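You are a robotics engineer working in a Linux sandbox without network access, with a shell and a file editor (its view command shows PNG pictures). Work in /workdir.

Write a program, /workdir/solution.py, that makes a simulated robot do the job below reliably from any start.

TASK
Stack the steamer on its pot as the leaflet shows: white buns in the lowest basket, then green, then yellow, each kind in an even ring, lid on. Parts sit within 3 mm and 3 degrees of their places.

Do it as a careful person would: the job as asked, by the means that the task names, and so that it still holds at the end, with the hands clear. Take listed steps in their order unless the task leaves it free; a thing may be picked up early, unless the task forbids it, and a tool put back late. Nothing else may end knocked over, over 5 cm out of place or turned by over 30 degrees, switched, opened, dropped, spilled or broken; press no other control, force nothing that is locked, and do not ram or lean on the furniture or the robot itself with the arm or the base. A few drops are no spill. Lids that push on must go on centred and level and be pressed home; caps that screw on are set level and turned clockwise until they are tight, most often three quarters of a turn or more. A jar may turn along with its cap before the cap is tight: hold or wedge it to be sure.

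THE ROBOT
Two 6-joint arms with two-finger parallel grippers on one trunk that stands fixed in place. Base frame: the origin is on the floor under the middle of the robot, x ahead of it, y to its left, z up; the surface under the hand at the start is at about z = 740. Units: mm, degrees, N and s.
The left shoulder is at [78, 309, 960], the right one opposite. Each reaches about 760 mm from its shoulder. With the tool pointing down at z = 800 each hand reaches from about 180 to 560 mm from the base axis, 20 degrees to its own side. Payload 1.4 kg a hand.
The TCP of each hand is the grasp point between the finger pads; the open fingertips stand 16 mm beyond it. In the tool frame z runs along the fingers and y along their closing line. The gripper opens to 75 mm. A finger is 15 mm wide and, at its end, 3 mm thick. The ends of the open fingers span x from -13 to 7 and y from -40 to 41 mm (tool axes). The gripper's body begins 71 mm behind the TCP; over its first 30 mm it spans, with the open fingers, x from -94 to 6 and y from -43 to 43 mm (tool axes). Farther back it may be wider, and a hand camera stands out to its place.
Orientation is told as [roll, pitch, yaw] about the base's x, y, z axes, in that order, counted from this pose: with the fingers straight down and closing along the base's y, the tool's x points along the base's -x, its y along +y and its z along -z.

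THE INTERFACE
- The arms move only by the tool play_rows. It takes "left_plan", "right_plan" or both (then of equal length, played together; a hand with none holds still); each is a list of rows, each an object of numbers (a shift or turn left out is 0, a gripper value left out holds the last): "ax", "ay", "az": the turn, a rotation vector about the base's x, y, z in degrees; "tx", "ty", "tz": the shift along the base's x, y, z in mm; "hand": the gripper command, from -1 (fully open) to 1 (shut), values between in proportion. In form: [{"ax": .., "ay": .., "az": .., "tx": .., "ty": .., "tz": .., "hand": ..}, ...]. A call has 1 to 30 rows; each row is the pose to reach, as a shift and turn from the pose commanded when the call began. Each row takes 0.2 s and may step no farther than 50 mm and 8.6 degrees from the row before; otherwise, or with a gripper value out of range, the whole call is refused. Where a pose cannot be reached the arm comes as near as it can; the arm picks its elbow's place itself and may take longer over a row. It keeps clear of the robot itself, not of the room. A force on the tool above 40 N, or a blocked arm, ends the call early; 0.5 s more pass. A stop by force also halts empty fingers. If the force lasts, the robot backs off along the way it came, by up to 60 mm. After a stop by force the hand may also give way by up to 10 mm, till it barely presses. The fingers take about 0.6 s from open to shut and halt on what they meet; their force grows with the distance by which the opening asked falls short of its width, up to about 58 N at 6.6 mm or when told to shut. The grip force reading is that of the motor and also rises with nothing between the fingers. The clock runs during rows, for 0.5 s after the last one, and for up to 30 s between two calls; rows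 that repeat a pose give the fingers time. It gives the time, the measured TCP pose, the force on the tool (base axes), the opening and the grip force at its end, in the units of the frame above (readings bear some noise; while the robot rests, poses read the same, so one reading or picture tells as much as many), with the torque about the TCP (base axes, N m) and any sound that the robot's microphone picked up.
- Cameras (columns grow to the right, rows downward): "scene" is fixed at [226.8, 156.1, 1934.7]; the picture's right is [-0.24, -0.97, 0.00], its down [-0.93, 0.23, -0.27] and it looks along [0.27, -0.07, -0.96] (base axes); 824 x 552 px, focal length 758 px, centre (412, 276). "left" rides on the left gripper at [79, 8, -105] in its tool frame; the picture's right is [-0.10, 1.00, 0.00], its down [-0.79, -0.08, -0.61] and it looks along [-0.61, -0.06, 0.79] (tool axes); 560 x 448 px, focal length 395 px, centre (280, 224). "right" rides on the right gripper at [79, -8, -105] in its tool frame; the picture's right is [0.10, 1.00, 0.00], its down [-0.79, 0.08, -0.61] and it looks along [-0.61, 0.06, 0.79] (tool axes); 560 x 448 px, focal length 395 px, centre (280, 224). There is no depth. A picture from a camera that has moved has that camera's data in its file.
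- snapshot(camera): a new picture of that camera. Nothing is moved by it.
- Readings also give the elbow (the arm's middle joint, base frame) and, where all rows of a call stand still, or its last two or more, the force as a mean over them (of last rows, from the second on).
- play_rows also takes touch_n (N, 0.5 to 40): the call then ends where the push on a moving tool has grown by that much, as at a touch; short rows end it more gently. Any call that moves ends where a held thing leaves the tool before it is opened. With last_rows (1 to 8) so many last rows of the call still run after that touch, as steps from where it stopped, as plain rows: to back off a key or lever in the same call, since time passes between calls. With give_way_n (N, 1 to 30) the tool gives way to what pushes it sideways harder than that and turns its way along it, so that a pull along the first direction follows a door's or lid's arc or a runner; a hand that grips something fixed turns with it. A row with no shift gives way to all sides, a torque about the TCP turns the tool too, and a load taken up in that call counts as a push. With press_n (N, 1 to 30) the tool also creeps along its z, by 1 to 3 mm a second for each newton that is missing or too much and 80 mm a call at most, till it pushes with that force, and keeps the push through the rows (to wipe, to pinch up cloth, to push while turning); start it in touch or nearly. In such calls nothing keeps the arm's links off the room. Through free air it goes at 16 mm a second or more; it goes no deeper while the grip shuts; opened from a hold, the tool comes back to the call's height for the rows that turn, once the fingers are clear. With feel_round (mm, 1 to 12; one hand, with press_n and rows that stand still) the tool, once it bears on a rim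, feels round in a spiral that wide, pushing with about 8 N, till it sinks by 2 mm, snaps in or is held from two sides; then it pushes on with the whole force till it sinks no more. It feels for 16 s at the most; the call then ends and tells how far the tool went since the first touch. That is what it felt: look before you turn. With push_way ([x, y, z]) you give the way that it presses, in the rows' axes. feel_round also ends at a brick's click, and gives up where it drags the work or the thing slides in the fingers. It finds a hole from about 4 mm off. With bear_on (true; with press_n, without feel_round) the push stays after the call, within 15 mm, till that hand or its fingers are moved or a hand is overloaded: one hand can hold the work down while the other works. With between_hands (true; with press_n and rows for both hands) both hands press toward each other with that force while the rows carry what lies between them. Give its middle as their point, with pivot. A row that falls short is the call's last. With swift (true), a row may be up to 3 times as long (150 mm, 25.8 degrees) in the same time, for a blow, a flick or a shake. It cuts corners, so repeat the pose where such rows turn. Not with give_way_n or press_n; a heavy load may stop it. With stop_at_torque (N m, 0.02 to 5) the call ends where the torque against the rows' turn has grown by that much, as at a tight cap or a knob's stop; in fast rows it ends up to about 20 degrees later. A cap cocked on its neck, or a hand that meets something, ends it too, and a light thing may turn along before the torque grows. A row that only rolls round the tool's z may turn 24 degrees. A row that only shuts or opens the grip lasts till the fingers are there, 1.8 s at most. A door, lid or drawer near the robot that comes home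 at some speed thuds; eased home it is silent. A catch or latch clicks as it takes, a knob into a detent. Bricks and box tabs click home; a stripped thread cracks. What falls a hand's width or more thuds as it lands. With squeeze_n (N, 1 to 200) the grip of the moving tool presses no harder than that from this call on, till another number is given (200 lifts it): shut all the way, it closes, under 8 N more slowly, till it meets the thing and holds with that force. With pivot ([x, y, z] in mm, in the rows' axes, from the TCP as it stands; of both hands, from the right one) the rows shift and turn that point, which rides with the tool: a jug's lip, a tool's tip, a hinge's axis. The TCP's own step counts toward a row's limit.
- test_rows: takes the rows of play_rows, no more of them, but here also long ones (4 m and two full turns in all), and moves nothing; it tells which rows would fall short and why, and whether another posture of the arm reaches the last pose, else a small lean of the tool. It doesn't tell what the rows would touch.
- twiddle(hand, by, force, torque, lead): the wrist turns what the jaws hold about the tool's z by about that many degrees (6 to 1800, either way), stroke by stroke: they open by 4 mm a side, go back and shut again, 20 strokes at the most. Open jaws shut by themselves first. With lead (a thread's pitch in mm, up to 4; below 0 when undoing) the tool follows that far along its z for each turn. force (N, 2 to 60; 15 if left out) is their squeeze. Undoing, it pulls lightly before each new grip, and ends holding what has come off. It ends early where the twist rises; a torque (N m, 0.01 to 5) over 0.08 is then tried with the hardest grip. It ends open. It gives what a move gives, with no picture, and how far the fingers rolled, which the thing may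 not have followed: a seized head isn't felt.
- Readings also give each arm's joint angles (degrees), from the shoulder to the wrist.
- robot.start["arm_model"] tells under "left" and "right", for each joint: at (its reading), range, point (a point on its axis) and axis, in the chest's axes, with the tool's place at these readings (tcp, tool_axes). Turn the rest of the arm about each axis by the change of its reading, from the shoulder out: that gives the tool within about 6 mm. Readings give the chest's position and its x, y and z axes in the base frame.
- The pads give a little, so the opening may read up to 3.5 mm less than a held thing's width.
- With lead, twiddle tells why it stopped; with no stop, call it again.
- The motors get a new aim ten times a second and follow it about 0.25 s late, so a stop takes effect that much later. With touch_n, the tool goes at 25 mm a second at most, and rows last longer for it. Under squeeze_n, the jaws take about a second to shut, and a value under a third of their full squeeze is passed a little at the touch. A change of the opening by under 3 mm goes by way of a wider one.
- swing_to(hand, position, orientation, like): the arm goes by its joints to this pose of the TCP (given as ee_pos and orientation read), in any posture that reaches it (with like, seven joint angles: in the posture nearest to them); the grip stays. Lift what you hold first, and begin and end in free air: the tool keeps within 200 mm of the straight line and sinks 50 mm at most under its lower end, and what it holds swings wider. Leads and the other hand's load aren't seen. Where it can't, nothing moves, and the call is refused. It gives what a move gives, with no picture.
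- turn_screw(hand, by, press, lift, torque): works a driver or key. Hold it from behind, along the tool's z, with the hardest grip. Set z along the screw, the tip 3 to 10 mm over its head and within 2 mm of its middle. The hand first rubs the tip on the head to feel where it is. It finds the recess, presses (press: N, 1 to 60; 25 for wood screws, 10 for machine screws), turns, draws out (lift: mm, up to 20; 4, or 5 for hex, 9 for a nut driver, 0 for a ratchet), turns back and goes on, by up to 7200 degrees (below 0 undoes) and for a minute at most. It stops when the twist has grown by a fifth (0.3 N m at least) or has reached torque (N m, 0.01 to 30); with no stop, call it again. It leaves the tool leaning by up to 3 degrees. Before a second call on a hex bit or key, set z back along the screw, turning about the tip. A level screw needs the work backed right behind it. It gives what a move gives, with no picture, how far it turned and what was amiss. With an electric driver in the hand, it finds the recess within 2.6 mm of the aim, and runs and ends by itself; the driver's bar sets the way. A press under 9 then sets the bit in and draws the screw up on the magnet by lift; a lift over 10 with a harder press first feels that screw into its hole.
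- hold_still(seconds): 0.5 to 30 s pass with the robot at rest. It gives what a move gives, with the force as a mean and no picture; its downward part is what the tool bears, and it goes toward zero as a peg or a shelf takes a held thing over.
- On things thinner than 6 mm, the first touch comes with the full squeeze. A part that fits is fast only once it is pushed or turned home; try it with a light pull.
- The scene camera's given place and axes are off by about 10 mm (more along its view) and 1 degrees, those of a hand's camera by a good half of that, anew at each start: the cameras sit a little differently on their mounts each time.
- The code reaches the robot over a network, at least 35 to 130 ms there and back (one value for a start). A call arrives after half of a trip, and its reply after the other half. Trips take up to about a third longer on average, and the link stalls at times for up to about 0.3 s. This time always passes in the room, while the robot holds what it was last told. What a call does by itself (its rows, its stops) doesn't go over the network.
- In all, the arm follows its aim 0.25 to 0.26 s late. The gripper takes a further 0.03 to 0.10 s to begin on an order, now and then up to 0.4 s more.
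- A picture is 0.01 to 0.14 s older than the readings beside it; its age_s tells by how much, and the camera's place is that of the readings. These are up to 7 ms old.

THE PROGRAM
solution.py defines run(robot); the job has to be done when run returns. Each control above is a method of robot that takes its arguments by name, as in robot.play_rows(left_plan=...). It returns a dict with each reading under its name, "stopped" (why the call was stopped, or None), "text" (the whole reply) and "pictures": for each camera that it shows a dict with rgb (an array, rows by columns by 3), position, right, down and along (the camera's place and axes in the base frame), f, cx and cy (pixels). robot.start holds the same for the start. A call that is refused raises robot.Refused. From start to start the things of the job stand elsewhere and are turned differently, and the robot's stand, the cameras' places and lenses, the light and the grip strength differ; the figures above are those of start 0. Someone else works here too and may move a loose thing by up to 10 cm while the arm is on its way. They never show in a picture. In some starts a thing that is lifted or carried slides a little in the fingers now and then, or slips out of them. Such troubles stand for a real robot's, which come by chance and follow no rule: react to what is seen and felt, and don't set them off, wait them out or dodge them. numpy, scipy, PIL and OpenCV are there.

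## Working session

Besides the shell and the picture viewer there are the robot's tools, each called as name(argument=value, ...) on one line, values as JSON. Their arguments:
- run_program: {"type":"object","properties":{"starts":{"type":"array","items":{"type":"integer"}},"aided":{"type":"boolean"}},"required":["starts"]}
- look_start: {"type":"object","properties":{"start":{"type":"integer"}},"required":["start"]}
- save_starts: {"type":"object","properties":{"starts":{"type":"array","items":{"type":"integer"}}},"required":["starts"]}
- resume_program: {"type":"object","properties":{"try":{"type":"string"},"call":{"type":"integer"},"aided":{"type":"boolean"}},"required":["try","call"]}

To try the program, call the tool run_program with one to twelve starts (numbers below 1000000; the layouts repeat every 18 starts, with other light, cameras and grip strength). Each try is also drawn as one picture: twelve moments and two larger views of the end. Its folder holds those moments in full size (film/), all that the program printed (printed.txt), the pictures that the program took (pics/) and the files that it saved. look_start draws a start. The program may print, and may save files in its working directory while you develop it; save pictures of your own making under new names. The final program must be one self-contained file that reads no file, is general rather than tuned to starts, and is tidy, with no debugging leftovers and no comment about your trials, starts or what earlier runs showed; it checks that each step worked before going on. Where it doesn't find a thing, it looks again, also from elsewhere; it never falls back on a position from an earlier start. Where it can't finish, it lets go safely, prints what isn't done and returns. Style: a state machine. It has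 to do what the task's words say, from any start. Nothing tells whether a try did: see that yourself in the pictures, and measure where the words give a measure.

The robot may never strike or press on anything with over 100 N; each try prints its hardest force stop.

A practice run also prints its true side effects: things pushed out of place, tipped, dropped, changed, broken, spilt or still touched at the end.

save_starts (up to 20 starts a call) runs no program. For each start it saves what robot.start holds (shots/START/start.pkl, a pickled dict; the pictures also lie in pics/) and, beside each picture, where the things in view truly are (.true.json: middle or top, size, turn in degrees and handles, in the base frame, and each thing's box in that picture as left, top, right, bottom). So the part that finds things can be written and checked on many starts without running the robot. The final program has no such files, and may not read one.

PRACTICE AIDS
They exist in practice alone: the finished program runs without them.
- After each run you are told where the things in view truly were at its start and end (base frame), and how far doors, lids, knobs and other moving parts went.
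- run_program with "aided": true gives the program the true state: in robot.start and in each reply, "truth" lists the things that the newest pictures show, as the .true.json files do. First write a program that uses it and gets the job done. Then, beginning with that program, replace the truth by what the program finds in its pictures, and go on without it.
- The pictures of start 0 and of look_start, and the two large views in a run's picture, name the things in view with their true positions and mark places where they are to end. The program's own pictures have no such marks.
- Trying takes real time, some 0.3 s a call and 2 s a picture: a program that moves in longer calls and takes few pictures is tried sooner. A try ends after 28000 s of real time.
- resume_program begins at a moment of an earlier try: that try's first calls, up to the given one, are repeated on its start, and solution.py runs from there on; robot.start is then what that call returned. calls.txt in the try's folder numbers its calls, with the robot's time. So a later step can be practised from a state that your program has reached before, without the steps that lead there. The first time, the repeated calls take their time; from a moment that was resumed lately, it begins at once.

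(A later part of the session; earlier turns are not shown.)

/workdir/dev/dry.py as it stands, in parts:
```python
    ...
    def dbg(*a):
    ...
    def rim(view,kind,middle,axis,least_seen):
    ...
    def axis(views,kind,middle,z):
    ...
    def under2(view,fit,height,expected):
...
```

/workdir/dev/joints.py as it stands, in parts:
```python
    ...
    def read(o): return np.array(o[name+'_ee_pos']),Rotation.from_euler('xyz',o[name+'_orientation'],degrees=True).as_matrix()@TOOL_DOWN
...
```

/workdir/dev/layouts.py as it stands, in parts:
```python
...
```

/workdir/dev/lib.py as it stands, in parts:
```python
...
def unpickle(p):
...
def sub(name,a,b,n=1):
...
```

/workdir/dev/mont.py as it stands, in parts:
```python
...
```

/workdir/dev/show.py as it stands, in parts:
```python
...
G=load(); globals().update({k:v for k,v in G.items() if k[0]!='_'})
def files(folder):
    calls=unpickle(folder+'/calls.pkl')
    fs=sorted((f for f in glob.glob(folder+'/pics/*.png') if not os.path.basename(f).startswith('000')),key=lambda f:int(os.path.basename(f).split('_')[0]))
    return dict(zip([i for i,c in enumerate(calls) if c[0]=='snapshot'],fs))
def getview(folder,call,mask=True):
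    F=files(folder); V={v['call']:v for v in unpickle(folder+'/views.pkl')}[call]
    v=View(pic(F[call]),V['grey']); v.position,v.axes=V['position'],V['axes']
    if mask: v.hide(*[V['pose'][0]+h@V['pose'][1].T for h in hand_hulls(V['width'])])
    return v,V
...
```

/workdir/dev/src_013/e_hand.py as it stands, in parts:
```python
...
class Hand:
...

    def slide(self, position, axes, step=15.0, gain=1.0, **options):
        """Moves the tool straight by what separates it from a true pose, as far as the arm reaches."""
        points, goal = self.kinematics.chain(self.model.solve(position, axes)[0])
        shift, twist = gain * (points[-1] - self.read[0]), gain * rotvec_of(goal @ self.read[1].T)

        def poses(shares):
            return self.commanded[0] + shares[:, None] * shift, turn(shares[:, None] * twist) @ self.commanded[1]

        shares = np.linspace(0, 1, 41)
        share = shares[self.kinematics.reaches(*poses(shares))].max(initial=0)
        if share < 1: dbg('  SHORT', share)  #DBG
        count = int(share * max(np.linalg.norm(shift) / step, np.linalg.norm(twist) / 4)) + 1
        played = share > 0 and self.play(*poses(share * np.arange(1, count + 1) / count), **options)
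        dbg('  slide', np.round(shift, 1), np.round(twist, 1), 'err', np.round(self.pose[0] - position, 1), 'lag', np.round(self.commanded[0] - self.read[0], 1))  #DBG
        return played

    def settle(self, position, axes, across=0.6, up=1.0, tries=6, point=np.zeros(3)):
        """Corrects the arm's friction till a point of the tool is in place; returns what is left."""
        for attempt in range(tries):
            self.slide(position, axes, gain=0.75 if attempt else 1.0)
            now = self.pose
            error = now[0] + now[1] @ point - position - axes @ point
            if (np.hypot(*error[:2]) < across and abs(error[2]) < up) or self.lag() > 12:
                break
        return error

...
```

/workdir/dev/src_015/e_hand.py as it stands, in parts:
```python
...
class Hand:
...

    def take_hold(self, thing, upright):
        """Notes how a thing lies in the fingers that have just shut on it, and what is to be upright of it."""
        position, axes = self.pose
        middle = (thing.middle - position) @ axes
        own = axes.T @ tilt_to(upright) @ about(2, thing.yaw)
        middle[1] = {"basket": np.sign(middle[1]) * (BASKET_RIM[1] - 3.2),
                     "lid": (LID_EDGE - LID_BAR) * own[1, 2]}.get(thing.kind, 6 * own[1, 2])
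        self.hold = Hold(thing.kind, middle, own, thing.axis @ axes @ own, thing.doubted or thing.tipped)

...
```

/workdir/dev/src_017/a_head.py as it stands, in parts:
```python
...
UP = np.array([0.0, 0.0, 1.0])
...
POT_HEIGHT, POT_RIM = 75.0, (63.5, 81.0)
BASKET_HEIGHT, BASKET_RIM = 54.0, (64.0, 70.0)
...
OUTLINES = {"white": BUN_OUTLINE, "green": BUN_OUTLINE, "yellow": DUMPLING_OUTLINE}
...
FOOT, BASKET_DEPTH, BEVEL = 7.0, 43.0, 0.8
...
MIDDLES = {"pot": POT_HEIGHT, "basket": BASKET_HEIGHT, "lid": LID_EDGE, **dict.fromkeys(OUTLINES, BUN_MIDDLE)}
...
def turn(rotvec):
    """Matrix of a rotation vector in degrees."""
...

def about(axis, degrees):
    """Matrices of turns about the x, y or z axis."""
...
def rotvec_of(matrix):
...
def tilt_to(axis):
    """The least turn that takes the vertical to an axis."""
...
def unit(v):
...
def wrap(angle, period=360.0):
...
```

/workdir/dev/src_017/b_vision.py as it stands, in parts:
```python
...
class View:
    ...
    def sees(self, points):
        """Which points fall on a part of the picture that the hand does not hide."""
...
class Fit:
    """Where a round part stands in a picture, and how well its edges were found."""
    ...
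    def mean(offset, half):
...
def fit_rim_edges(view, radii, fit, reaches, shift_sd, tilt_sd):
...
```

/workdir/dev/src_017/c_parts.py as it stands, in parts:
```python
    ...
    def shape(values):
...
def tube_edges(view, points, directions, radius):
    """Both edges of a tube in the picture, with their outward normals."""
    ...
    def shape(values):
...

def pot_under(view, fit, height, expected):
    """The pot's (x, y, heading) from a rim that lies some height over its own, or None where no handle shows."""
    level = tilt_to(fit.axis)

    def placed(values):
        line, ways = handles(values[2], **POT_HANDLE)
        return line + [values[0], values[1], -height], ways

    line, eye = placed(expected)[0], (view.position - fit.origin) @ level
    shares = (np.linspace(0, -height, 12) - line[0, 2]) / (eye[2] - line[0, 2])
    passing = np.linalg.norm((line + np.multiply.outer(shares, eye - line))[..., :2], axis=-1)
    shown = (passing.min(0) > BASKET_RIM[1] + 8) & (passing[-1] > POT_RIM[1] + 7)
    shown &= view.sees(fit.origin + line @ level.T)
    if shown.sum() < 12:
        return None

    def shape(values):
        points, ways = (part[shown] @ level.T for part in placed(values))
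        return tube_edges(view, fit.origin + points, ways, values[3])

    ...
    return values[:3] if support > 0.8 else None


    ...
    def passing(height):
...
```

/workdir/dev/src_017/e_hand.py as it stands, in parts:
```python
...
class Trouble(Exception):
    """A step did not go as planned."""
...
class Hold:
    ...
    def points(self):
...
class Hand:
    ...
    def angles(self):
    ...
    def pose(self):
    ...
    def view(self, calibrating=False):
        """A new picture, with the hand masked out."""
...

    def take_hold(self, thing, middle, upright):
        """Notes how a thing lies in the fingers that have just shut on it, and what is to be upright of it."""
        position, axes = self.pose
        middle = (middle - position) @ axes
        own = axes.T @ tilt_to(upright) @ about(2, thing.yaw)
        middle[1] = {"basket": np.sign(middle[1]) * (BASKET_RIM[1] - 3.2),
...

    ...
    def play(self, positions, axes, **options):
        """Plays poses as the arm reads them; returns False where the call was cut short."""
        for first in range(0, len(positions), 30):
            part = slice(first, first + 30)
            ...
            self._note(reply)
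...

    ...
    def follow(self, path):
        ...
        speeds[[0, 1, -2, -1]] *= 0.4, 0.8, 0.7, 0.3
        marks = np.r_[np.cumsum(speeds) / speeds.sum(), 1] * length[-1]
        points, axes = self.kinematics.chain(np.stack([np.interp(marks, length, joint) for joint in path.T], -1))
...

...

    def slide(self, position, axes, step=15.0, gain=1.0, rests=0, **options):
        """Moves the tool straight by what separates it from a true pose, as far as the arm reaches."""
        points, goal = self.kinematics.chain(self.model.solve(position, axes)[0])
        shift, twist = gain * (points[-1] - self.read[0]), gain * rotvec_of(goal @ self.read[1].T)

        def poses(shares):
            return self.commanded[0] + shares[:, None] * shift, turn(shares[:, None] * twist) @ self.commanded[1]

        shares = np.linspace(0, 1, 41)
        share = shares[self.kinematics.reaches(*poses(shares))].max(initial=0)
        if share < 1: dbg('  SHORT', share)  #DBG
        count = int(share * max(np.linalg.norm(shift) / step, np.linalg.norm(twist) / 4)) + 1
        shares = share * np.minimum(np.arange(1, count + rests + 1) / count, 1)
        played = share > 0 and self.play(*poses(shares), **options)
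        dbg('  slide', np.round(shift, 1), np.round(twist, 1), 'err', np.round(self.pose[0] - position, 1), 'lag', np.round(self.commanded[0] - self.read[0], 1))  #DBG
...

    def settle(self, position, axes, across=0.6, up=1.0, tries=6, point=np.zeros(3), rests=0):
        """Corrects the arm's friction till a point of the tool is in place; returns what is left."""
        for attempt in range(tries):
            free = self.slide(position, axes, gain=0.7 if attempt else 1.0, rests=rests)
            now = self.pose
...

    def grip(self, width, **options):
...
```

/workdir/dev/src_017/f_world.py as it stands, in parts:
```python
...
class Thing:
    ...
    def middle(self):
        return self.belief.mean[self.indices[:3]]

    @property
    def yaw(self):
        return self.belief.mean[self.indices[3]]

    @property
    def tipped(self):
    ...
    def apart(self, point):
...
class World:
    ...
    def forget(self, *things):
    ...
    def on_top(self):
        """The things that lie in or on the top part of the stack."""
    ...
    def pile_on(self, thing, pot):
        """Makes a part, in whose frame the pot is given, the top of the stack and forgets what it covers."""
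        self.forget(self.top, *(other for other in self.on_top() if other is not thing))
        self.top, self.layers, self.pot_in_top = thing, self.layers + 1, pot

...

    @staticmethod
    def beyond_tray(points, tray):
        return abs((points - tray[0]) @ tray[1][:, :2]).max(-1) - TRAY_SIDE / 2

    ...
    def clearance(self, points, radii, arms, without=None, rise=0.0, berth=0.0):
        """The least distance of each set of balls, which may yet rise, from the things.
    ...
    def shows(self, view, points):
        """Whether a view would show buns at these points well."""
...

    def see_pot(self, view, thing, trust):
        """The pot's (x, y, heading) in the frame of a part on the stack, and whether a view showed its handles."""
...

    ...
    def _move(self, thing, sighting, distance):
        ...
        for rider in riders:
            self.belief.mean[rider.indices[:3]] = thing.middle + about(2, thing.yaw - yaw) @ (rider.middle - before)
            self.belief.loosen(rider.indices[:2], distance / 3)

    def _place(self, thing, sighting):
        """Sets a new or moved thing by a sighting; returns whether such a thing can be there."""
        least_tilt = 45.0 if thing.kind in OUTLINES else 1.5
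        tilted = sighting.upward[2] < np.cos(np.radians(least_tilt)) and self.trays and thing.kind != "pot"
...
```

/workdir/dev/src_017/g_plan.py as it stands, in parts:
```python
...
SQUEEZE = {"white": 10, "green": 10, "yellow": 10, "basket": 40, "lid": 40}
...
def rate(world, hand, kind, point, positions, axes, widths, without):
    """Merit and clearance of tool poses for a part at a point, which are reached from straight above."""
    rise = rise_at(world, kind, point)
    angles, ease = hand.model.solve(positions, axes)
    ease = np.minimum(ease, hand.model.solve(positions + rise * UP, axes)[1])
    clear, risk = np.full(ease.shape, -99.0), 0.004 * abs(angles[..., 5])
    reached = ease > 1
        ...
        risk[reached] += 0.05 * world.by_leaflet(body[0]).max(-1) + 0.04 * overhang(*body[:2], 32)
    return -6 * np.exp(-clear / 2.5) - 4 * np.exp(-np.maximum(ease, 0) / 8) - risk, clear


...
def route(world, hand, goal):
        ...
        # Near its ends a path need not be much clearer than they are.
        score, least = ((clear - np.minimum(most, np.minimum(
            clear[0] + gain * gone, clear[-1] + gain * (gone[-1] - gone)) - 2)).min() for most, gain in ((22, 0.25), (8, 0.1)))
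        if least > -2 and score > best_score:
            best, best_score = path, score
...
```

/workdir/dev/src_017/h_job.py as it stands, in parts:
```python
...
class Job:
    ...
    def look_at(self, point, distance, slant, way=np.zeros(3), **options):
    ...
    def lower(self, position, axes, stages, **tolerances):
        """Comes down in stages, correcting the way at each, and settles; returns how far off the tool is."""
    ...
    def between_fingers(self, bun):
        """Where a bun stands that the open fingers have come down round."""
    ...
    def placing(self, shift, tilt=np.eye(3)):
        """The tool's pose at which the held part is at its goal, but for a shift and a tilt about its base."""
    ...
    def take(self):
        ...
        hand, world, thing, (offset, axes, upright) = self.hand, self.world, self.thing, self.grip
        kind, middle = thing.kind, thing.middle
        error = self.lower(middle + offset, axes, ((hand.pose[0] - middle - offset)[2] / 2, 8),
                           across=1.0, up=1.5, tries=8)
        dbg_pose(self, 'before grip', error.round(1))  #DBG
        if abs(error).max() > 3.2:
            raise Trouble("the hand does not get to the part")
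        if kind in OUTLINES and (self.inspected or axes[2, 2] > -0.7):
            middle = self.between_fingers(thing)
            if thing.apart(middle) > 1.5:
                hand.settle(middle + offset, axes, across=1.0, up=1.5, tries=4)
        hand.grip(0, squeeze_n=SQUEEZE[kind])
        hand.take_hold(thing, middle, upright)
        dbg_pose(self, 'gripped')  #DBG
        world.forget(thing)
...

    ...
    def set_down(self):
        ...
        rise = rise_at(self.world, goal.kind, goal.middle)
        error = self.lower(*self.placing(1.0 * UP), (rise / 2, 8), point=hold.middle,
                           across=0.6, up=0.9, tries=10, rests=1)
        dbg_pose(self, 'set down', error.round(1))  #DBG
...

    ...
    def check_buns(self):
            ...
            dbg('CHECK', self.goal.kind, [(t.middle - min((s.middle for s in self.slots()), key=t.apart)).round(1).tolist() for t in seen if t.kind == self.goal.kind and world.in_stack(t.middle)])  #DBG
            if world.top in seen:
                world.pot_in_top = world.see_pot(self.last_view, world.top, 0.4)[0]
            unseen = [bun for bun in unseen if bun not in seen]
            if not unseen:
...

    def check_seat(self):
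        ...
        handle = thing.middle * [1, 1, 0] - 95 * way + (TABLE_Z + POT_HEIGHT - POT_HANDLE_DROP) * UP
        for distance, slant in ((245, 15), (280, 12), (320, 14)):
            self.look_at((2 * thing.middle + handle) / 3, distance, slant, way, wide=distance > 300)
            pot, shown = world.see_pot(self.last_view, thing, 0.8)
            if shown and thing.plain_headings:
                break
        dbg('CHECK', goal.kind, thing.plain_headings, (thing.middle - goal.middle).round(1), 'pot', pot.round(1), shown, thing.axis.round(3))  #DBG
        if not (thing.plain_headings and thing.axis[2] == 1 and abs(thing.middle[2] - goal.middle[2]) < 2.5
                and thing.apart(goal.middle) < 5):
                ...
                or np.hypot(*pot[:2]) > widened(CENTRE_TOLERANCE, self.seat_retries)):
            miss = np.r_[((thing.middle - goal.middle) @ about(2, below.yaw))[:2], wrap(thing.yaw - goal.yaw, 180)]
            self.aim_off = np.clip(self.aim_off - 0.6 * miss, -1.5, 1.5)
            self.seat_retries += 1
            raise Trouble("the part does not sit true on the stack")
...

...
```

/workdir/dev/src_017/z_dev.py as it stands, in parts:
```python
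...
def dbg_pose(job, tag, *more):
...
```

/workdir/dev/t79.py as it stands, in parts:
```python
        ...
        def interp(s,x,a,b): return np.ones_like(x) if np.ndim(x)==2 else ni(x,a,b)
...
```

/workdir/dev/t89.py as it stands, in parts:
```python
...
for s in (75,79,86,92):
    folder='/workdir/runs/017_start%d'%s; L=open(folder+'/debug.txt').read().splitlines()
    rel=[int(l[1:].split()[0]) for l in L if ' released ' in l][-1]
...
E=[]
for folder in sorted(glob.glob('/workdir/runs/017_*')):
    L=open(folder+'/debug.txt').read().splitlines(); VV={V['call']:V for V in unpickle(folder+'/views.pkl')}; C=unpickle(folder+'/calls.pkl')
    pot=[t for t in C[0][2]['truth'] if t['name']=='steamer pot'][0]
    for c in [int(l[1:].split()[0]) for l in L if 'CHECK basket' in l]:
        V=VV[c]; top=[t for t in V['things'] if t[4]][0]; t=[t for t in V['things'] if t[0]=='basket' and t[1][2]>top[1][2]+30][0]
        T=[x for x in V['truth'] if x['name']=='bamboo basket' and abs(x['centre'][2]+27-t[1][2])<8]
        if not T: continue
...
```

```bash
cd /workdir/dev; cat lib.py | head -30; cat > e5.py <<'EOF'
from lib import sub
# 1 pot measure
sub('c_parts.py','''def pot_under(view, fit, height, expected):
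    """The pot's (x, y, heading) from a rim that lies some height over its own, or None where no handle shows."""
    level = tilt_to(fit.axis)

    def placed(values):''','''def pot_under(view, middle, height, expected):
    """The pot's (x, y, heading) from the middle of a rim some height over its own, or None where no handle shows."""
    def placed(values):''')
sub('c_parts.py',"line, eye = placed(expected)[0], (view.position - fit.origin) @ level\n    shares","line, eye = placed(expected)[0], view.position - middle\n    shares")
sub('c_parts.py','''    shown = (passing.min(0) > BASKET_RIM[1] + 8) & (passing[-1] > POT_RIM[1] + 7)
    shown &= view.sees(fit.origin + line @ level.T)
    if shown.sum() < 12:''','''    shown = (passing.min(0) > BASKET_RIM[1] + 8) & (passing[-1] > POT_RIM[1] + 7) & view.sees(middle + line)
    if shown.sum() < 18:''')
sub('c_parts.py','''        points, ways = (part[shown] @ level.T for part in placed(values))
        return tube_edges(view, fit.origin + points, ways, values[3])''','''        points, ways = placed(values)
        return tube_edges(view, middle + points[shown], ways[shown], values[3])''')
s=open('src/f_world.py').read()
a=s.index('    def see_pot('); b=s.index('    @staticmethod\n    def _rim')
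s=s[:a]+'''    def expected_pot(self, thing):
        """The pot's (x, y) from a part on the stack and the pot's heading, going by the parts between them."""
        middle = self.top.middle + about(2, self.top.yaw) @ np.r_[self.pot_in_top[:2], 0]
        return np.r_[(middle - thing.middle)[:2], self.top.yaw + self.pot_in_top[2]]

    def see_pot(self, view, thing):
        """The pot's (x, y) from a part on the stack and the pot's heading, as a view shows them, or None."""
        fit = fit_rim_edges(view, BASKET_RIM, Fit(thing.middle, UP), (4, 3, 2, 2), 20, 0.01)
        height = self.layers * (BASKET_HEIGHT - FOOT) + MIDDLES[thing.kind] - FOOT
        return pot_under(view, fit.origin, height, self.expected_pot(thing)) if fit.support > 0.7 else None

'''+s[b:]
open('src/f_world.py','w').write(s)
sub('f_world.py','''        """Makes a part, in whose frame the pot is given, the top of the stack and forgets what it covers."""
        self.forget(self.top, *(other for other in self.on_top() if other is not thing))
        self.top, self.layers, self.pot_in_top = thing, self.layers + 1, pot''','''        """Makes a part the top of the stack, given the pot's (x, y, heading) from it, and forgets what it covers."""
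        self.forget(self.top, *(other for other in self.on_top() if other is not thing))
        self.top, self.layers, self.pot_in_top = thing, self.layers + 1, pot @ about(2, thing.yaw)''')
sub('f_world.py',"least_tilt = 45.0 if thing.kind in OUTLINES else 1.5",'least_tilt = {"basket": 1.5, "lid": 2.6}.get(thing.kind, 45.0)')
sub('h_job.py','''            if world.top in seen:
                world.pot_in_top = world.see_pot(self.last_view, world.top, 0.4)[0]
''','')
sub('h_job.py','''        for distance, slant in ((245, 15), (280, 12), (320, 14)):
            self.look_at((2 * thing.middle + handle) / 3, distance, slant, way, wide=distance > 300)
            pot, shown = world.see_pot(self.last_view, thing, 0.8)
            if shown and thing.plain_headings:
                break
        dbg('CHECK', goal.kind, thing.plain_headings, (thing.middle - goal.middle).round(1), 'pot', pot.round(1), shown, thing.axis.round(3))  #DBG
''','''        found = None
        for distance, slant in ((245, 15), (280, 12), (320, 14)):
            if thing in self.look_at((2 * thing.middle + handle) / 3, distance, slant, way, wide=distance > 300):
                found = world.see_pot(self.last_view, thing)
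                if found is not None and thing.plain_headings:
                    break
        pot = world.expected_pot(thing)
        dbg('  pot', thing.kind, world.layers, 'expected', pot.round(1), 'found', None if found is None else found.round(1), 'yaw', round(thing.yaw, 1))  #DBG
        if found is not None:
            pot += 0.85 * (found - pot)
        pot[2] = wrap(pot[2] - thing.yaw, 180)
        dbg('CHECK', goal.kind, thing.plain_headings, (thing.middle - goal.middle).round(1), 'pot', pot.round(1), found is not None, thing.axis.round(3))  #DBG
''')
sub('h_job.py','''            miss = np.r_[((thing.middle - goal.middle) @ about(2, below.yaw))[:2], wrap(thing.yaw - goal.yaw, 180)]
            self.aim_off = np.clip(self.aim_off - 0.6 * miss, -1.5, 1.5)
''','''            self.aim_off = np.clip(self.aim_off + 0.6 * pot @ about(2, below.yaw), -1.5, 1.5)
''')
# 2 radial clip, 3 rests
sub('e_hand.py','''    def slide(self, position, axes, step=15.0, gain=1.0, rests=0, **options):''','''    def slide(self, position, axes, step=15.0, gain=1.0, **options):''')
sub('e_hand.py','''gain * rotvec_of(goal @ self.read[1].T)

        def poses''','''gain * rotvec_of(goal @ self.read[1].T)
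        # With the elbow nearly straight, a command that reaches too far or too short throws the tool up or down.
        spare = max(self.kinematics.angles(points[-1], goal)[1], 1.0)
        short = self.kinematics.angles(self.commanded[0] + shift, turn(twist) @ self.commanded[1])[1] - spare
        leeway = 0.3 * max(spare - 5, 0)
        shift += (short - np.clip(short, -leeway, leeway)) * unit(points[2] - points[0])

        def poses''')
sub('e_hand.py','''        shares = share * np.minimum(np.arange(1, count + rests + 1) / count, 1)
        played = share > 0 and self.play(*poses(shares), **options)''','''        played = share > 0 and self.play(*poses(share * np.arange(1, count + 1) / count), **options)''')
sub('e_hand.py',", point=np.zeros(3), rests=0):",", point=np.zeros(3)):")
sub('e_hand.py',"gain=0.7 if attempt else 1.0, rests=rests)","gain=0.7 if attempt else 1.0)")
sub('h_job.py','''        error = self.lower(*self.placing(1.0 * UP), (rise / 2, 8), point=hold.middle,
                           across=0.6, up=0.9, tries=10, rests=1)''','''        error = self.lower(*self.placing(1.0 * UP), (rise / 2, 8), point=hold.middle, across=0.6, up=0.9, tries=10)''')
sub('e_hand.py','''        """Plays poses as the arm reads them; returns False where the call was cut short."""
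''','''        """Plays poses as the arm reads them and lets it come to rest; returns False where the call was cut short."""
        rests = int(np.interp(self.kinematics.angles(positions[-1], axes[-1])[0][2], (30, 70), (3, 1)))
        positions, axes = (np.concatenate([poses, poses[[-1] * rests]]) for poses in (positions, axes))
''')
sub('e_hand.py',"marks = np.r_[np.cumsum(speeds) / speeds.sum(), 1] * length[-1]","marks = np.cumsum(speeds) / speeds.sum() * length[-1]")
# 4 rate
sub('g_plan.py','''    """Merit and clearance of tool poses for a part at a point, which are reached from straight above."""''','''    """Merit and clearance of tool poses for a part at a point, which are reached from straight above.

    A nearly straight elbow, with which the tool is hard to place, counts as a small clearance.
    """''')
sub('g_plan.py',"clear, risk = np.full(ease.shape, -99.0), 0.004 * abs(angles[..., 5])","bend = angles[..., 2]\n    clear, risk = np.full(ease.shape, -99.0), 0.004 * abs(angles[..., 5]) + 6 * np.exp((7 - bend) / 5)")
sub('g_plan.py',"    return -6 * np.exp(-clear / 2.5) - 4 * np.exp(-np.maximum(ease, 0) / 8) - risk, clear","    merit = -6 * np.exp(-clear / 2.5) - 4 * np.exp(-np.maximum(ease, 0) / 8) - risk\n    return merit, np.minimum(clear, (bend - 9) / 3.5)")
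# 5 take
sub('f_world.py','''        return self.belief.mean[self.indices[:3]]

''','''        return self.belief.mean[self.indices[:3]]

    @middle.setter
    def middle(self, point):
        self.belief.mean[self.indices[:3]] = point

''')
sub('f_world.py',"self.belief.mean[rider.indices[:3]] = thing.middle","rider.middle = thing.middle")
sub('h_job.py','''        kind, middle = thing.kind, thing.middle
        error = self.lower(middle + offset, axes, ((hand.pose[0] - middle - offset)[2] / 2, 8),
                           across=1.0, up=1.5, tries=8)
        dbg_pose(self, 'before grip', error.round(1))  #DBG
        if abs(error).max() > 3.2:
            raise Trouble("the hand does not get to the part")
        if kind in OUTLINES and (self.inspected or axes[2, 2] > -0.7):
            middle = self.between_fingers(thing)
            if thing.apart(middle) > 1.5:
                hand.settle(middle + offset, axes, across=1.0, up=1.5, tries=4)
        hand.grip(0, squeeze_n=SQUEEZE[kind])
        hand.take_hold(thing, middle, upright)
''','''        kind, middle, tolerances = thing.kind, thing.middle, dict(across=1.0, up=1.5, tries=8)
        error = self.lower(middle + offset, axes, ((hand.pose[0] - middle - offset)[2] / 2, 8), **tolerances)
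        dbg_pose(self, 'before grip', error.round(1))  #DBG
        if kind in OUTLINES and (self.inspected or axes[2, 2] > -0.7) and abs(error).max() < 3.2:
            thing.middle = self.between_fingers(thing)
            if thing.apart(middle) > 1.5:
                error = hand.settle(thing.middle + offset, axes, **tolerances)
                dbg_pose(self, 'before grip again', error.round(1))  #DBG
        if abs(error).max() > 3.2:
            raise Trouble("the hand does not get to the part")
        hand.grip(0, squeeze_n=SQUEEZE[kind])
        hand.take_hold(thing, upright)
''')
sub('e_hand.py',"def take_hold(self, thing, middle, upright):","def take_hold(self, thing, upright):")
sub('e_hand.py',"        middle = (middle - position) @ axes\n        own","        middle = (thing.middle - position) @ axes\n        own")
EOF
python3 e5.py; grep -n "rests\|take_hold\|see_pot" src/*.py dry.py | head -20; sed -n 95,160p dry.py | cut -c1-220
```

```text
import sys,glob,json,pickle,numpy as np,os
from PIL import Image
def load(upto='y'):
    src=''.join(open(f).read() for f in sorted(glob.glob('/workdir/dev/src/[a-%s]_*.py'%upto)))
    src=''.join(l for l in src.splitlines(True) if '#DBG' not in l)
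    g={}; exec(compile(src,'sol','exec'),g); return g
def pic(path):
    j=json.load(open(path[:-4]+'.json')); j['rgb']=np.array(Image.open(path).convert('RGB')); return j
def unpickle(p):
    out=[];f=open(p,'rb')
    while True:
        try: out.append(pickle.load(f))
        except EOFError: return out
def sub(name,a,b,n=1):
    p='/workdir/dev/src/'+name; s=open(p).read(); assert s.count(a)>=1,(name,a); assert n==0 or s.count(a)==1,('many',name,a); open(p,'w').write(s.replace(a,b))
src/e_hand.py:152:    def take_hold(self, thing, upright):
src/e_hand.py:193:        rests = int(np.interp(self.kinematics.angles(positions[-1], axes[-1])[0][2], (30, 70), (3, 1)))
src/e_hand.py:194:        positions, axes = (np.concatenate([poses, poses[[-1] * rests]]) for poses in (positions, axes))
src/f_world.py:307:    def see_pot(self, view, thing):
src/h_job.py:351:        hand.take_hold(thing, upright)
src/h_job.py:512:                found = world.see_pot(self.last_view, thing)
                c=[t for t in things if np.hypot(*(t.middle-pot.middle)[:2])>70]
                if c:
                    t=job[0].thing and min(c,key=lambda t:np.linalg.norm(t.middle-job[0].thing.middle)); t=t if t and rng.random()<0.7 else c[rng.integers(len(c))]
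                    for _ in range(50):
                        m=t.middle+heading(rng.uniform(0,360))*rng.uniform(30,100); r=17 if t.kind in OUTLINES else 70
                        if m[0]>190+r and min(np.hypot(m[0]-60,abs(m[1])-300),999)<690 and all(o is t or np.hypot(*(o.middle-m)[:2])>r+(25 if o.kind in OUTLINES else 90) for o in things) and min(abs(World.beyond_tray(m,x
                            t.middle=m; t.R=about(2,rng.uniform(-30,30))@t.R; drop(t); dbg('EVENT move',t.kind,m.round()); break
            if 'hand' in rows[-1]:
                w=37.5*(1-rows[-1]['hand'])
                if a.held and w>GRIPPED[a.held.kind]+1: drop(a.held); a.held=None
                if w<1:
                    for t in things:
                        l=(t.middle-p)@R
                        ok={'basket':abs(np.hypot(*(t.middle-p)[:2])-67)<12 and -25<p[2]-t.middle[2]<10,'lid':np.linalg.norm(t.middle+21.5*UP-p-R@PADS)<8,'pot':False}.get(t.kind,np.linalg.norm(l-[0,0,8])<13)
                        if ok:
                            if t.kind in OUTLINES: l[1]=6*(t.axis@R)[1]
                            a.held=t; t.held=(l,R.T@t.R); w=GRIPPED[t.kind]-1; break
                a.width=w
            o=s.reply(); o['text']=text; return o
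    robot=Robot()
    # oracle sight
    def cam():
        h=job[0].hand; p,R=true(h.name); return p+R@h.mount[0],R@h.mount[1]
    def seen_as(view,t):
        p,R=cam(); M=view.axes@R.T; return view.position+M@(t.middle-p),M@t.R
    def covered(t): return any(o is not t and o.kind in('basket','lid') and not o.held and np.hypot(*(o.middle-t.middle)[:2])<60 and o.middle[2]>t.middle[2]+10 and (t.kind not in OUTLINES or o.middle[2]-BASKET_DEPTH>t.mi
    def fit_of(view,t,sd):
        m,R=seen_as(view,t); f=Fit(m+rng.normal(size=3)*sd,R[:,2]); f.R=R; f.t=t; f.support=f.seen=f.closeness=1.
        f.information=np.diag([1/sd**2]*3+[3e4]*3); return f
    def find_buns(view,kind,z,wanted,expected,lost,inside=False):
        out=[]; least_seen=0.4 if inside else 0.55
        for t in things:
            if t.kind==kind and not t.held and not covered(t):
                f=fit_of(view,t,0.25)
                if t.tipped and not lost and not any(e.tipped and e.apart(f.origin)<10 for e in expected): continue
                if not t.tipped: f.axis=UP
                if (f.origin-view.position)@view.axes[:,2]>20 and view.sees(f.origin+rim_points(16,0)).mean()>least_seen and wanted(f.origin) and abs(f.origin[2]-z-13)<35 and not job[0].world.hidden(view.position,f.origi
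        return out
    def rim(view,kind,middle,axis,least_seen):
        for t in things:
            if t.kind==kind and not t.held and not covered(t):
                f=fit_of(view,t,0.15); P=f.origin+rim_points(67,0)
                if np.linalg.norm(np.cross(f.origin-middle,unit(middle-view.position)))<14 and np.linalg.norm(f.origin-middle)<40 and (view.sees(P)&((P-view.position)@view.axes[:,2]>5)).mean()>least_seen: return f
    def rim_spots(view,radii,z,around,span):
        for t in things:
            if t.kind in RIMS and not t.held and not covered(t):
                m=seen_as(view,t)[0]; p=view.on_plane(view.project(m),z)
                if np.linalg.norm((p-around)[:2])<span and abs(m[2]-z)<40: yield p
    def yaw(view,f): return bearing(f.R[:,0])+rng.normal()*0.2
    def held(view,kind,middle,axis):
        t=arms[job[0].hand.name].held; f=Fit(t.held[0]+rng.normal(size=3)*0.15,t.held[1][:,2]); f.support=f.seen=1.; f.information=np.eye(6)*20; f.R=t.held[1]; f.t=t; return f
    def measure_round(s,view):
        t=arms[job[0].hand.name].held; s.middle=t.held[0].copy(); R=t.held[1]; s.axes=R if R[:,0]@s.axes[:,0]>0 else R@about(2,180.); return True
    def surfaces(w,views): w.trays=list(trays); w.table=(np.min([World.beyond_tray(w.CELLS,t) for t in trays],0)>0)*(w.CELLS[...,0]<800)*(abs(w.CELLS[...,1])<650)*1.
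    def axis(views,kind,middle,z):
        t=min(things,key=lambda t:np.linalg.norm(t.middle-middle)); return t.axis if t.tipped else UP
    def track(view,kind,middle,axis):
        t=min((t for t in things if t.kind==kind),key=lambda t:np.linalg.norm(seen_as(view,t)[0]-middle)); f=fit_of(view,t,0.25)
        if np.linalg.norm(f.origin-middle)>15: f.support=0.1
        return f
    real_under=G.setdefault('_real_under',G['pot_under'])
    def under2(view,fit,height,expected):
        G['fit_shape']=lambda v,sh,st,*a:(np.array(st),1.)
        if real_under(view,fit,height,expected) is None: return None
        m,R=seen_as(view,pot); d=(m-fit.origin)@tilt_to(fit.axis); return np.r_[d[:2]+rng.normal(size=2)*0.2,expected[2]+wrap(bearing(R[:,0])-expected[2],180)]
    G.update(pot_under=under2,track_bun=track,has_colour=lambda *a:True,find_buns=find_buns,rim_spots=rim_spots,weave_yaw=lambda v,f:0. if f.t.kind=='lid' else None,find_held_bun=held,bun_axis=axis)
```

```bash
cd /workdir/dev; python3 - <<'EOF'
s=open('dry.py').read()
s=s.replace("def under2(view,fit,height,expected):","def under2(view,middle,height,expected):").replace("real_under(view,fit,height,expected)","real_under(view,middle,height,expected)").replace("d=(m-fit.origin)@tilt_to(fit.axis);","d=m-middle;")
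s=s.replace("G.update(pot_under=under2,","G.update(fit_rim_edges=lambda v,r,f,*a:rim(v,'basket',f.origin,UP,0.3) or rim(v,'lid',f.origin,UP,0.3),pot_under=under2,")
open('dry.py','w').write(s)
EOF
cat > t91.py <<'EOF'
from show import *
np.set_printoptions(precision=2,suppress=True,linewidth=200)
E=[]
for folder in sorted(glob.glob('/workdir/runs/017_*')):
    L=open(folder+'/debug.txt').read().splitlines(); VV={V['call']:V for V in unpickle(folder+'/views.pkl')}; C=unpickle(folder+'/calls.pkl')
    pot=[t for t in C[0][2]['truth'] if t['name']=='steamer pot'][0]
    for c,kind in [(int(l[1:].split()[0]),'lid' if 'CHECK lid' in l else 'basket') for l in L if 'CHECK basket' in l or 'CHECK lid' in l]:
        V=VV[c]; top=[t for t in V['things'] if t[4]][0]; tt=[t for t in V['things'] if t[0]==kind and t[1][2]>top[1][2]+10]
        if not tt: continue
        t=tt[0]
        T=[x for x in V['truth'] if (x['name']=='bamboo basket' and kind=='basket' and abs(x['centre'][2]+27-t[1][2])<8) or (kind=='lid' and 'lid' in x['name'])]
        if not T: continue
        v,_=getview(folder,c); g=fit_rim_edges(v,BASKET_RIM,Fit(t[1],UP),(4,3,2,2),20,0.01)
        n=round((t[1][2]-815)/47); h=n*47 if kind=='basket' else 158
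        b=pot_under(v,g.origin,h,np.r_[0,0,top[2]]); tr=np.subtract(pot['centre'][:2],T[0]['centre'][:2])
        E.append(np.r_[h,g.support,(b[:2]-tr) if b is not None else [np.nan]*2])
E=np.array(E)
for z in (47,94,141,158):
    e=E[E[:,0]==z,1:]; print(z,len(e),'none',np.isnan(e[:,1]).sum(),'minsup',e[:,0].min(),'mean',np.nanmean(e,0),'sd',np.nanstd(e,0),'max',np.nanmax(abs(e),0))
EOF
python3 t91.py 2>&1 | tail; (timeout 560 python3 dry.py 16,2,4 2 2>&1 | cut -c1-260 | tail -30)
```

```text
47 12 none 3 minsup 0.9409003442572069 mean [ 0.97 -0.48 -0.11] sd [0.02 0.27 0.27] max [1.   1.09 0.65]
94 13 none 1 minsup 0.9535712039831913 mean [ 0.97 -0.35 -0.11] sd [0.01 0.29 0.35] max [1.   0.95 0.82]
141 15 none 0 minsup 0.9024525960286458 mean [ 0.94 -0.49 -0.1 ] sd [0.03 0.35 0.6 ] max [0.99 1.01 1.1 ]
Traceback (most recent call last):
  File "/workdir/dev/t91.py", line 19, in <module>
    e=E[E[:,0]==z,1:]; print(z,len(e),'none',np.isnan(e[:,1]).sum(),'minsup',e[:,0].min(),'mean',np.nanmean(e,0),'sd',np.nanstd(e,0),'max',np.nanmax(abs(e),0))
                                                                             ~~~~~~~~~~^^
ValueError: zero-size array to reduction operation minimum which has no identity
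layout 16 ['The steamer is stacked and filled.'] calls 605 t 1108 cpu 102 takes 28 setbacks 0 worst 2.1 115 pwwwwwbgggggbyyyybl
     STATE examine 3 55 238 423
layout 2 ['The steamer is stacked and filled.'] calls 486 t 840 cpu 58 takes 18 setbacks 0 worst 2.6 182 pwwwwwbgggggbyyyybl
     STATE search 1 23
layout 4 ['The steamer is stacked and filled.'] calls 589 t 1072 cpu 72 takes 26 setbacks 0 worst 2.3 154 pwwwwwbgggggbyyyybl
     STATE examine 7 55 61 209 215 220 419 425
```

```bash
cd /workdir/dev; python3 - <<'EOF'
from show import *
V=unpickle('/workdir/runs/017_start79/views.pkl')[-1]
print([(x['name'],x['centre']) for x in V['truth']][:16]); print([(t[0],t[1].round(),t[4]) for t in V['things']])
EOF
grep -h "CHECK lid" ../runs/017_start79/debug.txt | head -5
```

```text
[('steamer pot', [553.0, 183.0, 777.0]), ('bamboo basket', [553.0, 183.0, 835.0]), ('pork bun', [522.0, 205.0, 833.0]), ('pork bun', [592.0, 185.0, 833.0]), ('pork bun', [563.0, 218.0, 833.0]), ('pork bun', [522.0, 158.0, 833.0]), ('pork bun', [565.0, 146.0, 833.0]), ('bamboo basket', [552.0, 182.0, 882.0]), ('spinach bun', [520.0, 204.0, 880.0]), ('spinach bun', [522.0, 159.0, 880.0]), ('spinach bun', [563.0, 219.0, 880.0]), ('spinach bun', [590.0, 182.0, 880.0]), ('spinach bun', [565.0, 148.0, 880.0]), ('bamboo basket', [552.0, 181.0, 929.0]), ('open dumpling', [552.0, 218.0, 928.0]), ('open dumpling', [588.0, 184.0, 928.0])]
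[('white', array([ 692., -641.,  753.]), False), ('basket', array([551., 178., 956.]), True), ('yellow', array([517., 177., 926.]), False), ('yellow', array([551., 214., 926.]), False), ('yellow', array([586., 179., 927.]), False), ('yellow', array([551., 143., 926.]), False), ('lid', array([551., 178., 973.]), False)]
[856 1323 194] CHECK lid 1 [ 0.2  1.  -0.1] pot [1.5 0.1 0.1] True [0. 0. 1.]
[893 1371 203] CHECK lid 2 [-1.4 -1.4 -0.6] pot [ 3.7 -0.3  0.8] True [0. 0. 1.]
[930 1416 210] CHECK lid 2 [-0.9 -0.7  0.1] pot [ 4.6 -0.1  0.7] True [0. 0. 1.]
[967 1460 220] CHECK lid 3 [-0.3 -0.5  0. ] pot [0.3 1.  0.4] False [0. 0. 1.]
```

```bash
cd /workdir/dev; cat > t92.py <<'EOF'
from show import *
np.set_printoptions(precision=2,suppress=True,linewidth=200)
real=G['fit_shape'] if 'G' in globals() else None
for folder in sorted(glob.glob('/workdir/runs/017_*')):
    L=open(folder+'/debug.txt').read().splitlines(); VV={V['call']:V for V in unpickle(folder+'/views.pkl')}
    out=[]
    for c,kind in [(int(l[1:].split()[0]),'lid' if 'CHECK lid' in l else 'basket') for l in L if 'CHECK basket' in l or 'CHECK lid' in l]:
        V=VV[c]; top=[t for t in V['things'] if t[4]][0]; tt=[t for t in V['things'] if t[0]==kind and t[1][2]>top[1][2]+10]
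        if not tt: continue
        t=tt[0]; n=round((t[1][2]-815)/47); h=n*47 if kind=='basket' else 158
        if h not in (47,158): continue
        v,_=getview(folder,c); g=fit_rim_edges(v,BASKET_RIM,Fit(t[1],UP),(4,3,2,2),20,0.01)
        rec=[]
        def fs(view,shape,start,*a):
            r=real(view,shape,start,*a); rec.append((len(shape(np.array(start))[0])//2,round(r[1],2))); return r
        G['fit_shape']=fs
        b=pot_under(v,g.origin,h,np.r_[0,0,top[2]])
        out.append('%d sup%.2f %s %s'%(h,g.support,rec,None if b is None else b[:2].round(1)))
    print(folder[-2:],' | '.join(out))
EOF
python3 t92.py 2>&1 | tail -14 | cut -c1-260
```

```text
72 47 sup0.97 [(24, 0.9)] [ 0.8 -0.1] | 158 sup0.88 [(25, 0.94)] [0.3 0.2]
74 47 sup0.98 [(24, 1.0)] [ 0.8 -0.1] | 158 sup0.91 [(24, 1.0)] [0.7 0. ]
75 47 sup0.95 [] None | 158 sup0.89 [(20, 1.0)] [0.8 0.4] | 158 sup0.89 [(19, 1.0)] [0.7 0.6] | 158 sup0.88 [(21, 1.0)] [0.  0.2] | 158 sup0.87 [(19, 1.0)] [-0.9 -0.7] | 158 sup0.87 [(21, 1.0)] [-0.2 -0.3]
76 47 sup0.99 [(19, 0.95)] [-0.3 -0.1] | 158 sup0.93 [(20, 1.0)] [0.5 0. ]
79 47 sup1.00 [(24, 1.0)] [ 0.7 -0. ] | 158 sup0.75 [(24, 1.0)] [-0.4  0.3] | 158 sup0.84 [] None | 158 sup0.82 [] None | 158 sup0.84 [(18, 1.0)] [0.6 2.4]
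80 47 sup0.99 [(19, 0.89)] [-0.1  0.3] | 158 sup0.78 [(24, 1.0)] [-1.1 -0.1] | 158 sup0.81 [(21, 1.0)] [0.6 1.1] | 158 sup0.79 [(22, 1.0)] [-0.3  0.5] | 158 sup0.76 [(21, 1.0)] [-0.4  0.3]
81 47 sup0.96 [] None | 158 sup0.84 [(24, 1.0)] [ 0.4 -0.2] | 158 sup0.84 [(19, 1.0)] [0.8 0.2]
82 47 sup0.95 [(19, 0.92)] [0.3 0.5] | 158 sup0.81 [(24, 1.0)] [-0.9  0.9] | 158 sup0.86 [(21, 1.0)] [-0.5  0.7]
86 47 sup0.97 [] None | 158 sup0.88 [(22, 1.0)] [0.9 0.7] | 158 sup0.83 [(21, 1.0)] [1.3 1. ] | 158 sup0.84 [(22, 1.0)] [0.4 0.4] | 158 sup0.84 [(22, 1.0)] [-0.1  1.9]
88 47 sup0.99 [(24, 0.9)] [0.4 0.1]
89 47 sup0.94 [(19, 0.92)] [0.6 0. ] | 158 sup0.83 [(24, 1.0)] [-0.8  1.2] | 158 sup0.76 [(22, 1.0)] [0.  0.7] | 158 sup0.77 [(22, 1.0)] [ 0.4 -0.5] | 158 sup0.81 [(22, 1.0)] [-0.5 -1.6] | 158 sup0.81 [(24, 1.0)] [ 0.3 -1.3]
92 47 sup0.96 [(24, 1.0)] [0.4 0.3] | 158 sup0.79 [(22, 0.95)] [0.1 1.3] | 158 sup0.88 [(24, 1.0)] [ 0.9 -0.3]
```

```bash
cd /workdir; python3 - <<'EOF'
import sys; sys.path.insert(0,'dev')
from lib import sub
sub('g_plan.py','''        score, least = ((clear - np.minimum(most, np.minimum(
            clear[0] + gain * gone, clear[-1] + gain * (gone[-1] - gone)) - 2)).min() for most, gain in ((22, 0.25), (8, 0.1)))
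''','''        needs = [np.minimum(clear[0] + gain * gone, clear[-1] + gain * (gone[-1] - gone)) - 2 for gain in (0.25, 0.1)]
        score, least = (clear - np.minimum(needs, [[22], [8]])).min(1)
''')
EOF
python3 dev/build.py final; awk 'length>120{print FILENAME": "FNR": "length}' solution.py; python3 -m pyflakes solution.py 2>&1 | head; wc solution.py; cat dev/build.py; cat dev/src/z_dev.py | cut -c1-200
```

```text
2381 lines
python3.13: No module named pyflakes
  2381  14805 122364 solution.py
import sys,glob,os
os.chdir('/workdir')
final='final' in sys.argv
src=''.join(open(f).read() for f in sorted(glob.glob('dev/src/[a-y]_*.py')))
if final: src=''.join(l for l in src.splitlines(True) if '#DBG' not in l)
else:
    src+=open('dev/src/z_dev.py').read()
    for a in sys.argv[1:]: src+='\n'+open(a).read()
open('solution.py','w').write(src);compile(src,'solution.py','exec');print(len(src.splitlines()),'lines')


# ---- development only
import pickle as _pickle, time as _time
_LOG = open('debug.txt', 'w'); _CALLS = [0, 0.0, None]; _N = [0]
_NM = {'white': 'pork bun', 'green': 'spinach bun', 'yellow': 'open dumpling', 'pot': 'steamer pot', 'basket': 'bamboo basket', 'lid': 'bamboo lid'}
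def dbg(*a):
    print('[%d %.0f %.0f]' % (_CALLS[0], _CALLS[1], _time.process_time()), *a, file=_LOG, flush=True)
def tool_text(axes):
    z, y, x = Rotation.from_matrix(axes @ TOOL_DOWN).as_euler('ZYX', degrees=True)
    return '(%.0f %.0f %.0f)' % (z, -y, x)
class _Robot:
    def __init__(s, r): s.r = r; s.start = r.start; s.Refused = r.Refused; s.f = open('calls.pkl', 'wb'); _pickle.dump(('start', {}, _plain(r.start)), s.f)
    def __getattr__(s, n):
        def call(**k):
            o = getattr(s.r, n)(**k); _CALLS[0] += 1; _CALLS[1] = o.get('t', _CALLS[1]); _CALLS[2] = o.get('truth', _CALLS[2])
            if 't' in o: _CALLS[3:] = [o]
            if o.get('sound') or 'ound' in o.get('text', ''): dbg('SOUND', [l for l in o['text'].splitlines() if 'ound' in l])
            _pickle.dump((n, k, _plain(o)), s.f); s.f.flush(); return o
        return call
def _plain(o):
    o = dict(o)
    if 'pictures' in o: o['pictures'] = {c: {k: v for k, v in p.items() if k != 'rgb'} for c, p in o['pictures'].items()}
    return o
def dbg_robot(r): return _Robot(r)
_VIEWS = open('views.pkl', 'wb')
def dbg_view(job, view):
    h = job.hand; _N[0] += 1
    _pickle.dump(dict(call=_CALLS[0], hand=h.name, f=view.f, position=view.position, axes=view.axes, grey=view.grey, width=h.width, angles=h.angles, pose=h.pose, mount=h.mount,
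        hold=h.hold and dict(h.hold.__dict__), things=[(t.kind, t.middle, t.yaw, t.axis, t is job.world.top) for t in job.world.things], truth=_CALLS[2]), _VIEWS); _VIEWS.flush()
    job._before = h.pose
def dbg_seen(job, view, seen):
    p, R = job.hand.pose
    dbg(' look', job.hand.name, p.round(0), tool_text(R), 'jump', (p - job._before[0]).round(1), rotvec_of(R @ job._before[1].T).round(1), ''.join(t.kind[0] for t in seen))
    if _CALLS[2]:
        E = []
        for t in seen:
            c = [np.r_[x['centre'][:2], x['foot_top_z'][0] + MIDDLES[t.kind], x['yaw']] for x in _CALLS[2] if x['name'] == _NM[t.kind]]
            if c:
                c = min(c, key=lambda c: np.linalg.norm(c[:3] - t.middle))
                if np.linalg.norm(c[:3] - t.middle) < 40 and job.world.in_stack(t.middle): E.append((t.kind[0], c.tolist(), (t.middle - c[:3]).round(1).tolist()) + ((round(float(wrap(t.yaw - c[3] - 90
        if E: dbg('   truth', *E)
def dbg_pose(job, tag, *more):
    h = job.hand; p, R = h.pose; o = _CALLS[3]
    dbg('  ' + tag, p.round(1), tool_text(R), 'w', h.width, o[h.name + '_gripper_force'], 'F', o[h.name + '_wrist_force'], 'lag', (h.commanded[0] - h.read[0]).round(1), *more, *([('held', (p + R @ h.h
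def dbg_world(job):
    for t in job.world.things: dbg('  thing', t.kind, t.middle.round(1), round(t.yaw, 1))
    dbg('  trays', [(c.round(0).tolist(), round(bearing(m[:, 0]))) for c, m in job.world.trays])
    for h in job.hands.values(): dbg('  errors', h.name, job.world.belief.mean[h.model.indices].round(1).tolist(), h.mount[0].round(1), h.mount_support)
    _pickle.dump(dict(mean=job.world.belief.mean, cov=job.world.belief.cov, things=[(t.kind, t.indices) for t in job.world.things], trays=job.world.trays, table=job.world.table, mounts={n: h.mount for
def dbg_hook(job): pass
def dbg_after(job): pass
```

```bash
cd /workdir; python3 dev/build.py; rm -rf dev/src_019; cp -r dev/src dev/src_019; cd dev; timeout 300 python3 dry.py 7 3 2>&1 | cut -c1-200 | tail -5
```

```text
2471 lines
layout 7 ['Not done: the yellow buns, the lid. Last trouble: the next part is not found or cannot be gripped.'] calls 708 t 1390 cpu 134 takes 21 setbacks 5 worst -1.1 272 pwwwwwbgggggbyyyb
     TROUBLE the next part is not found or cannot be gripped 5 446 454 538 622 706
     STATE search 4 447 455 539 623
     STATE examine 4 450 533 617 701
```

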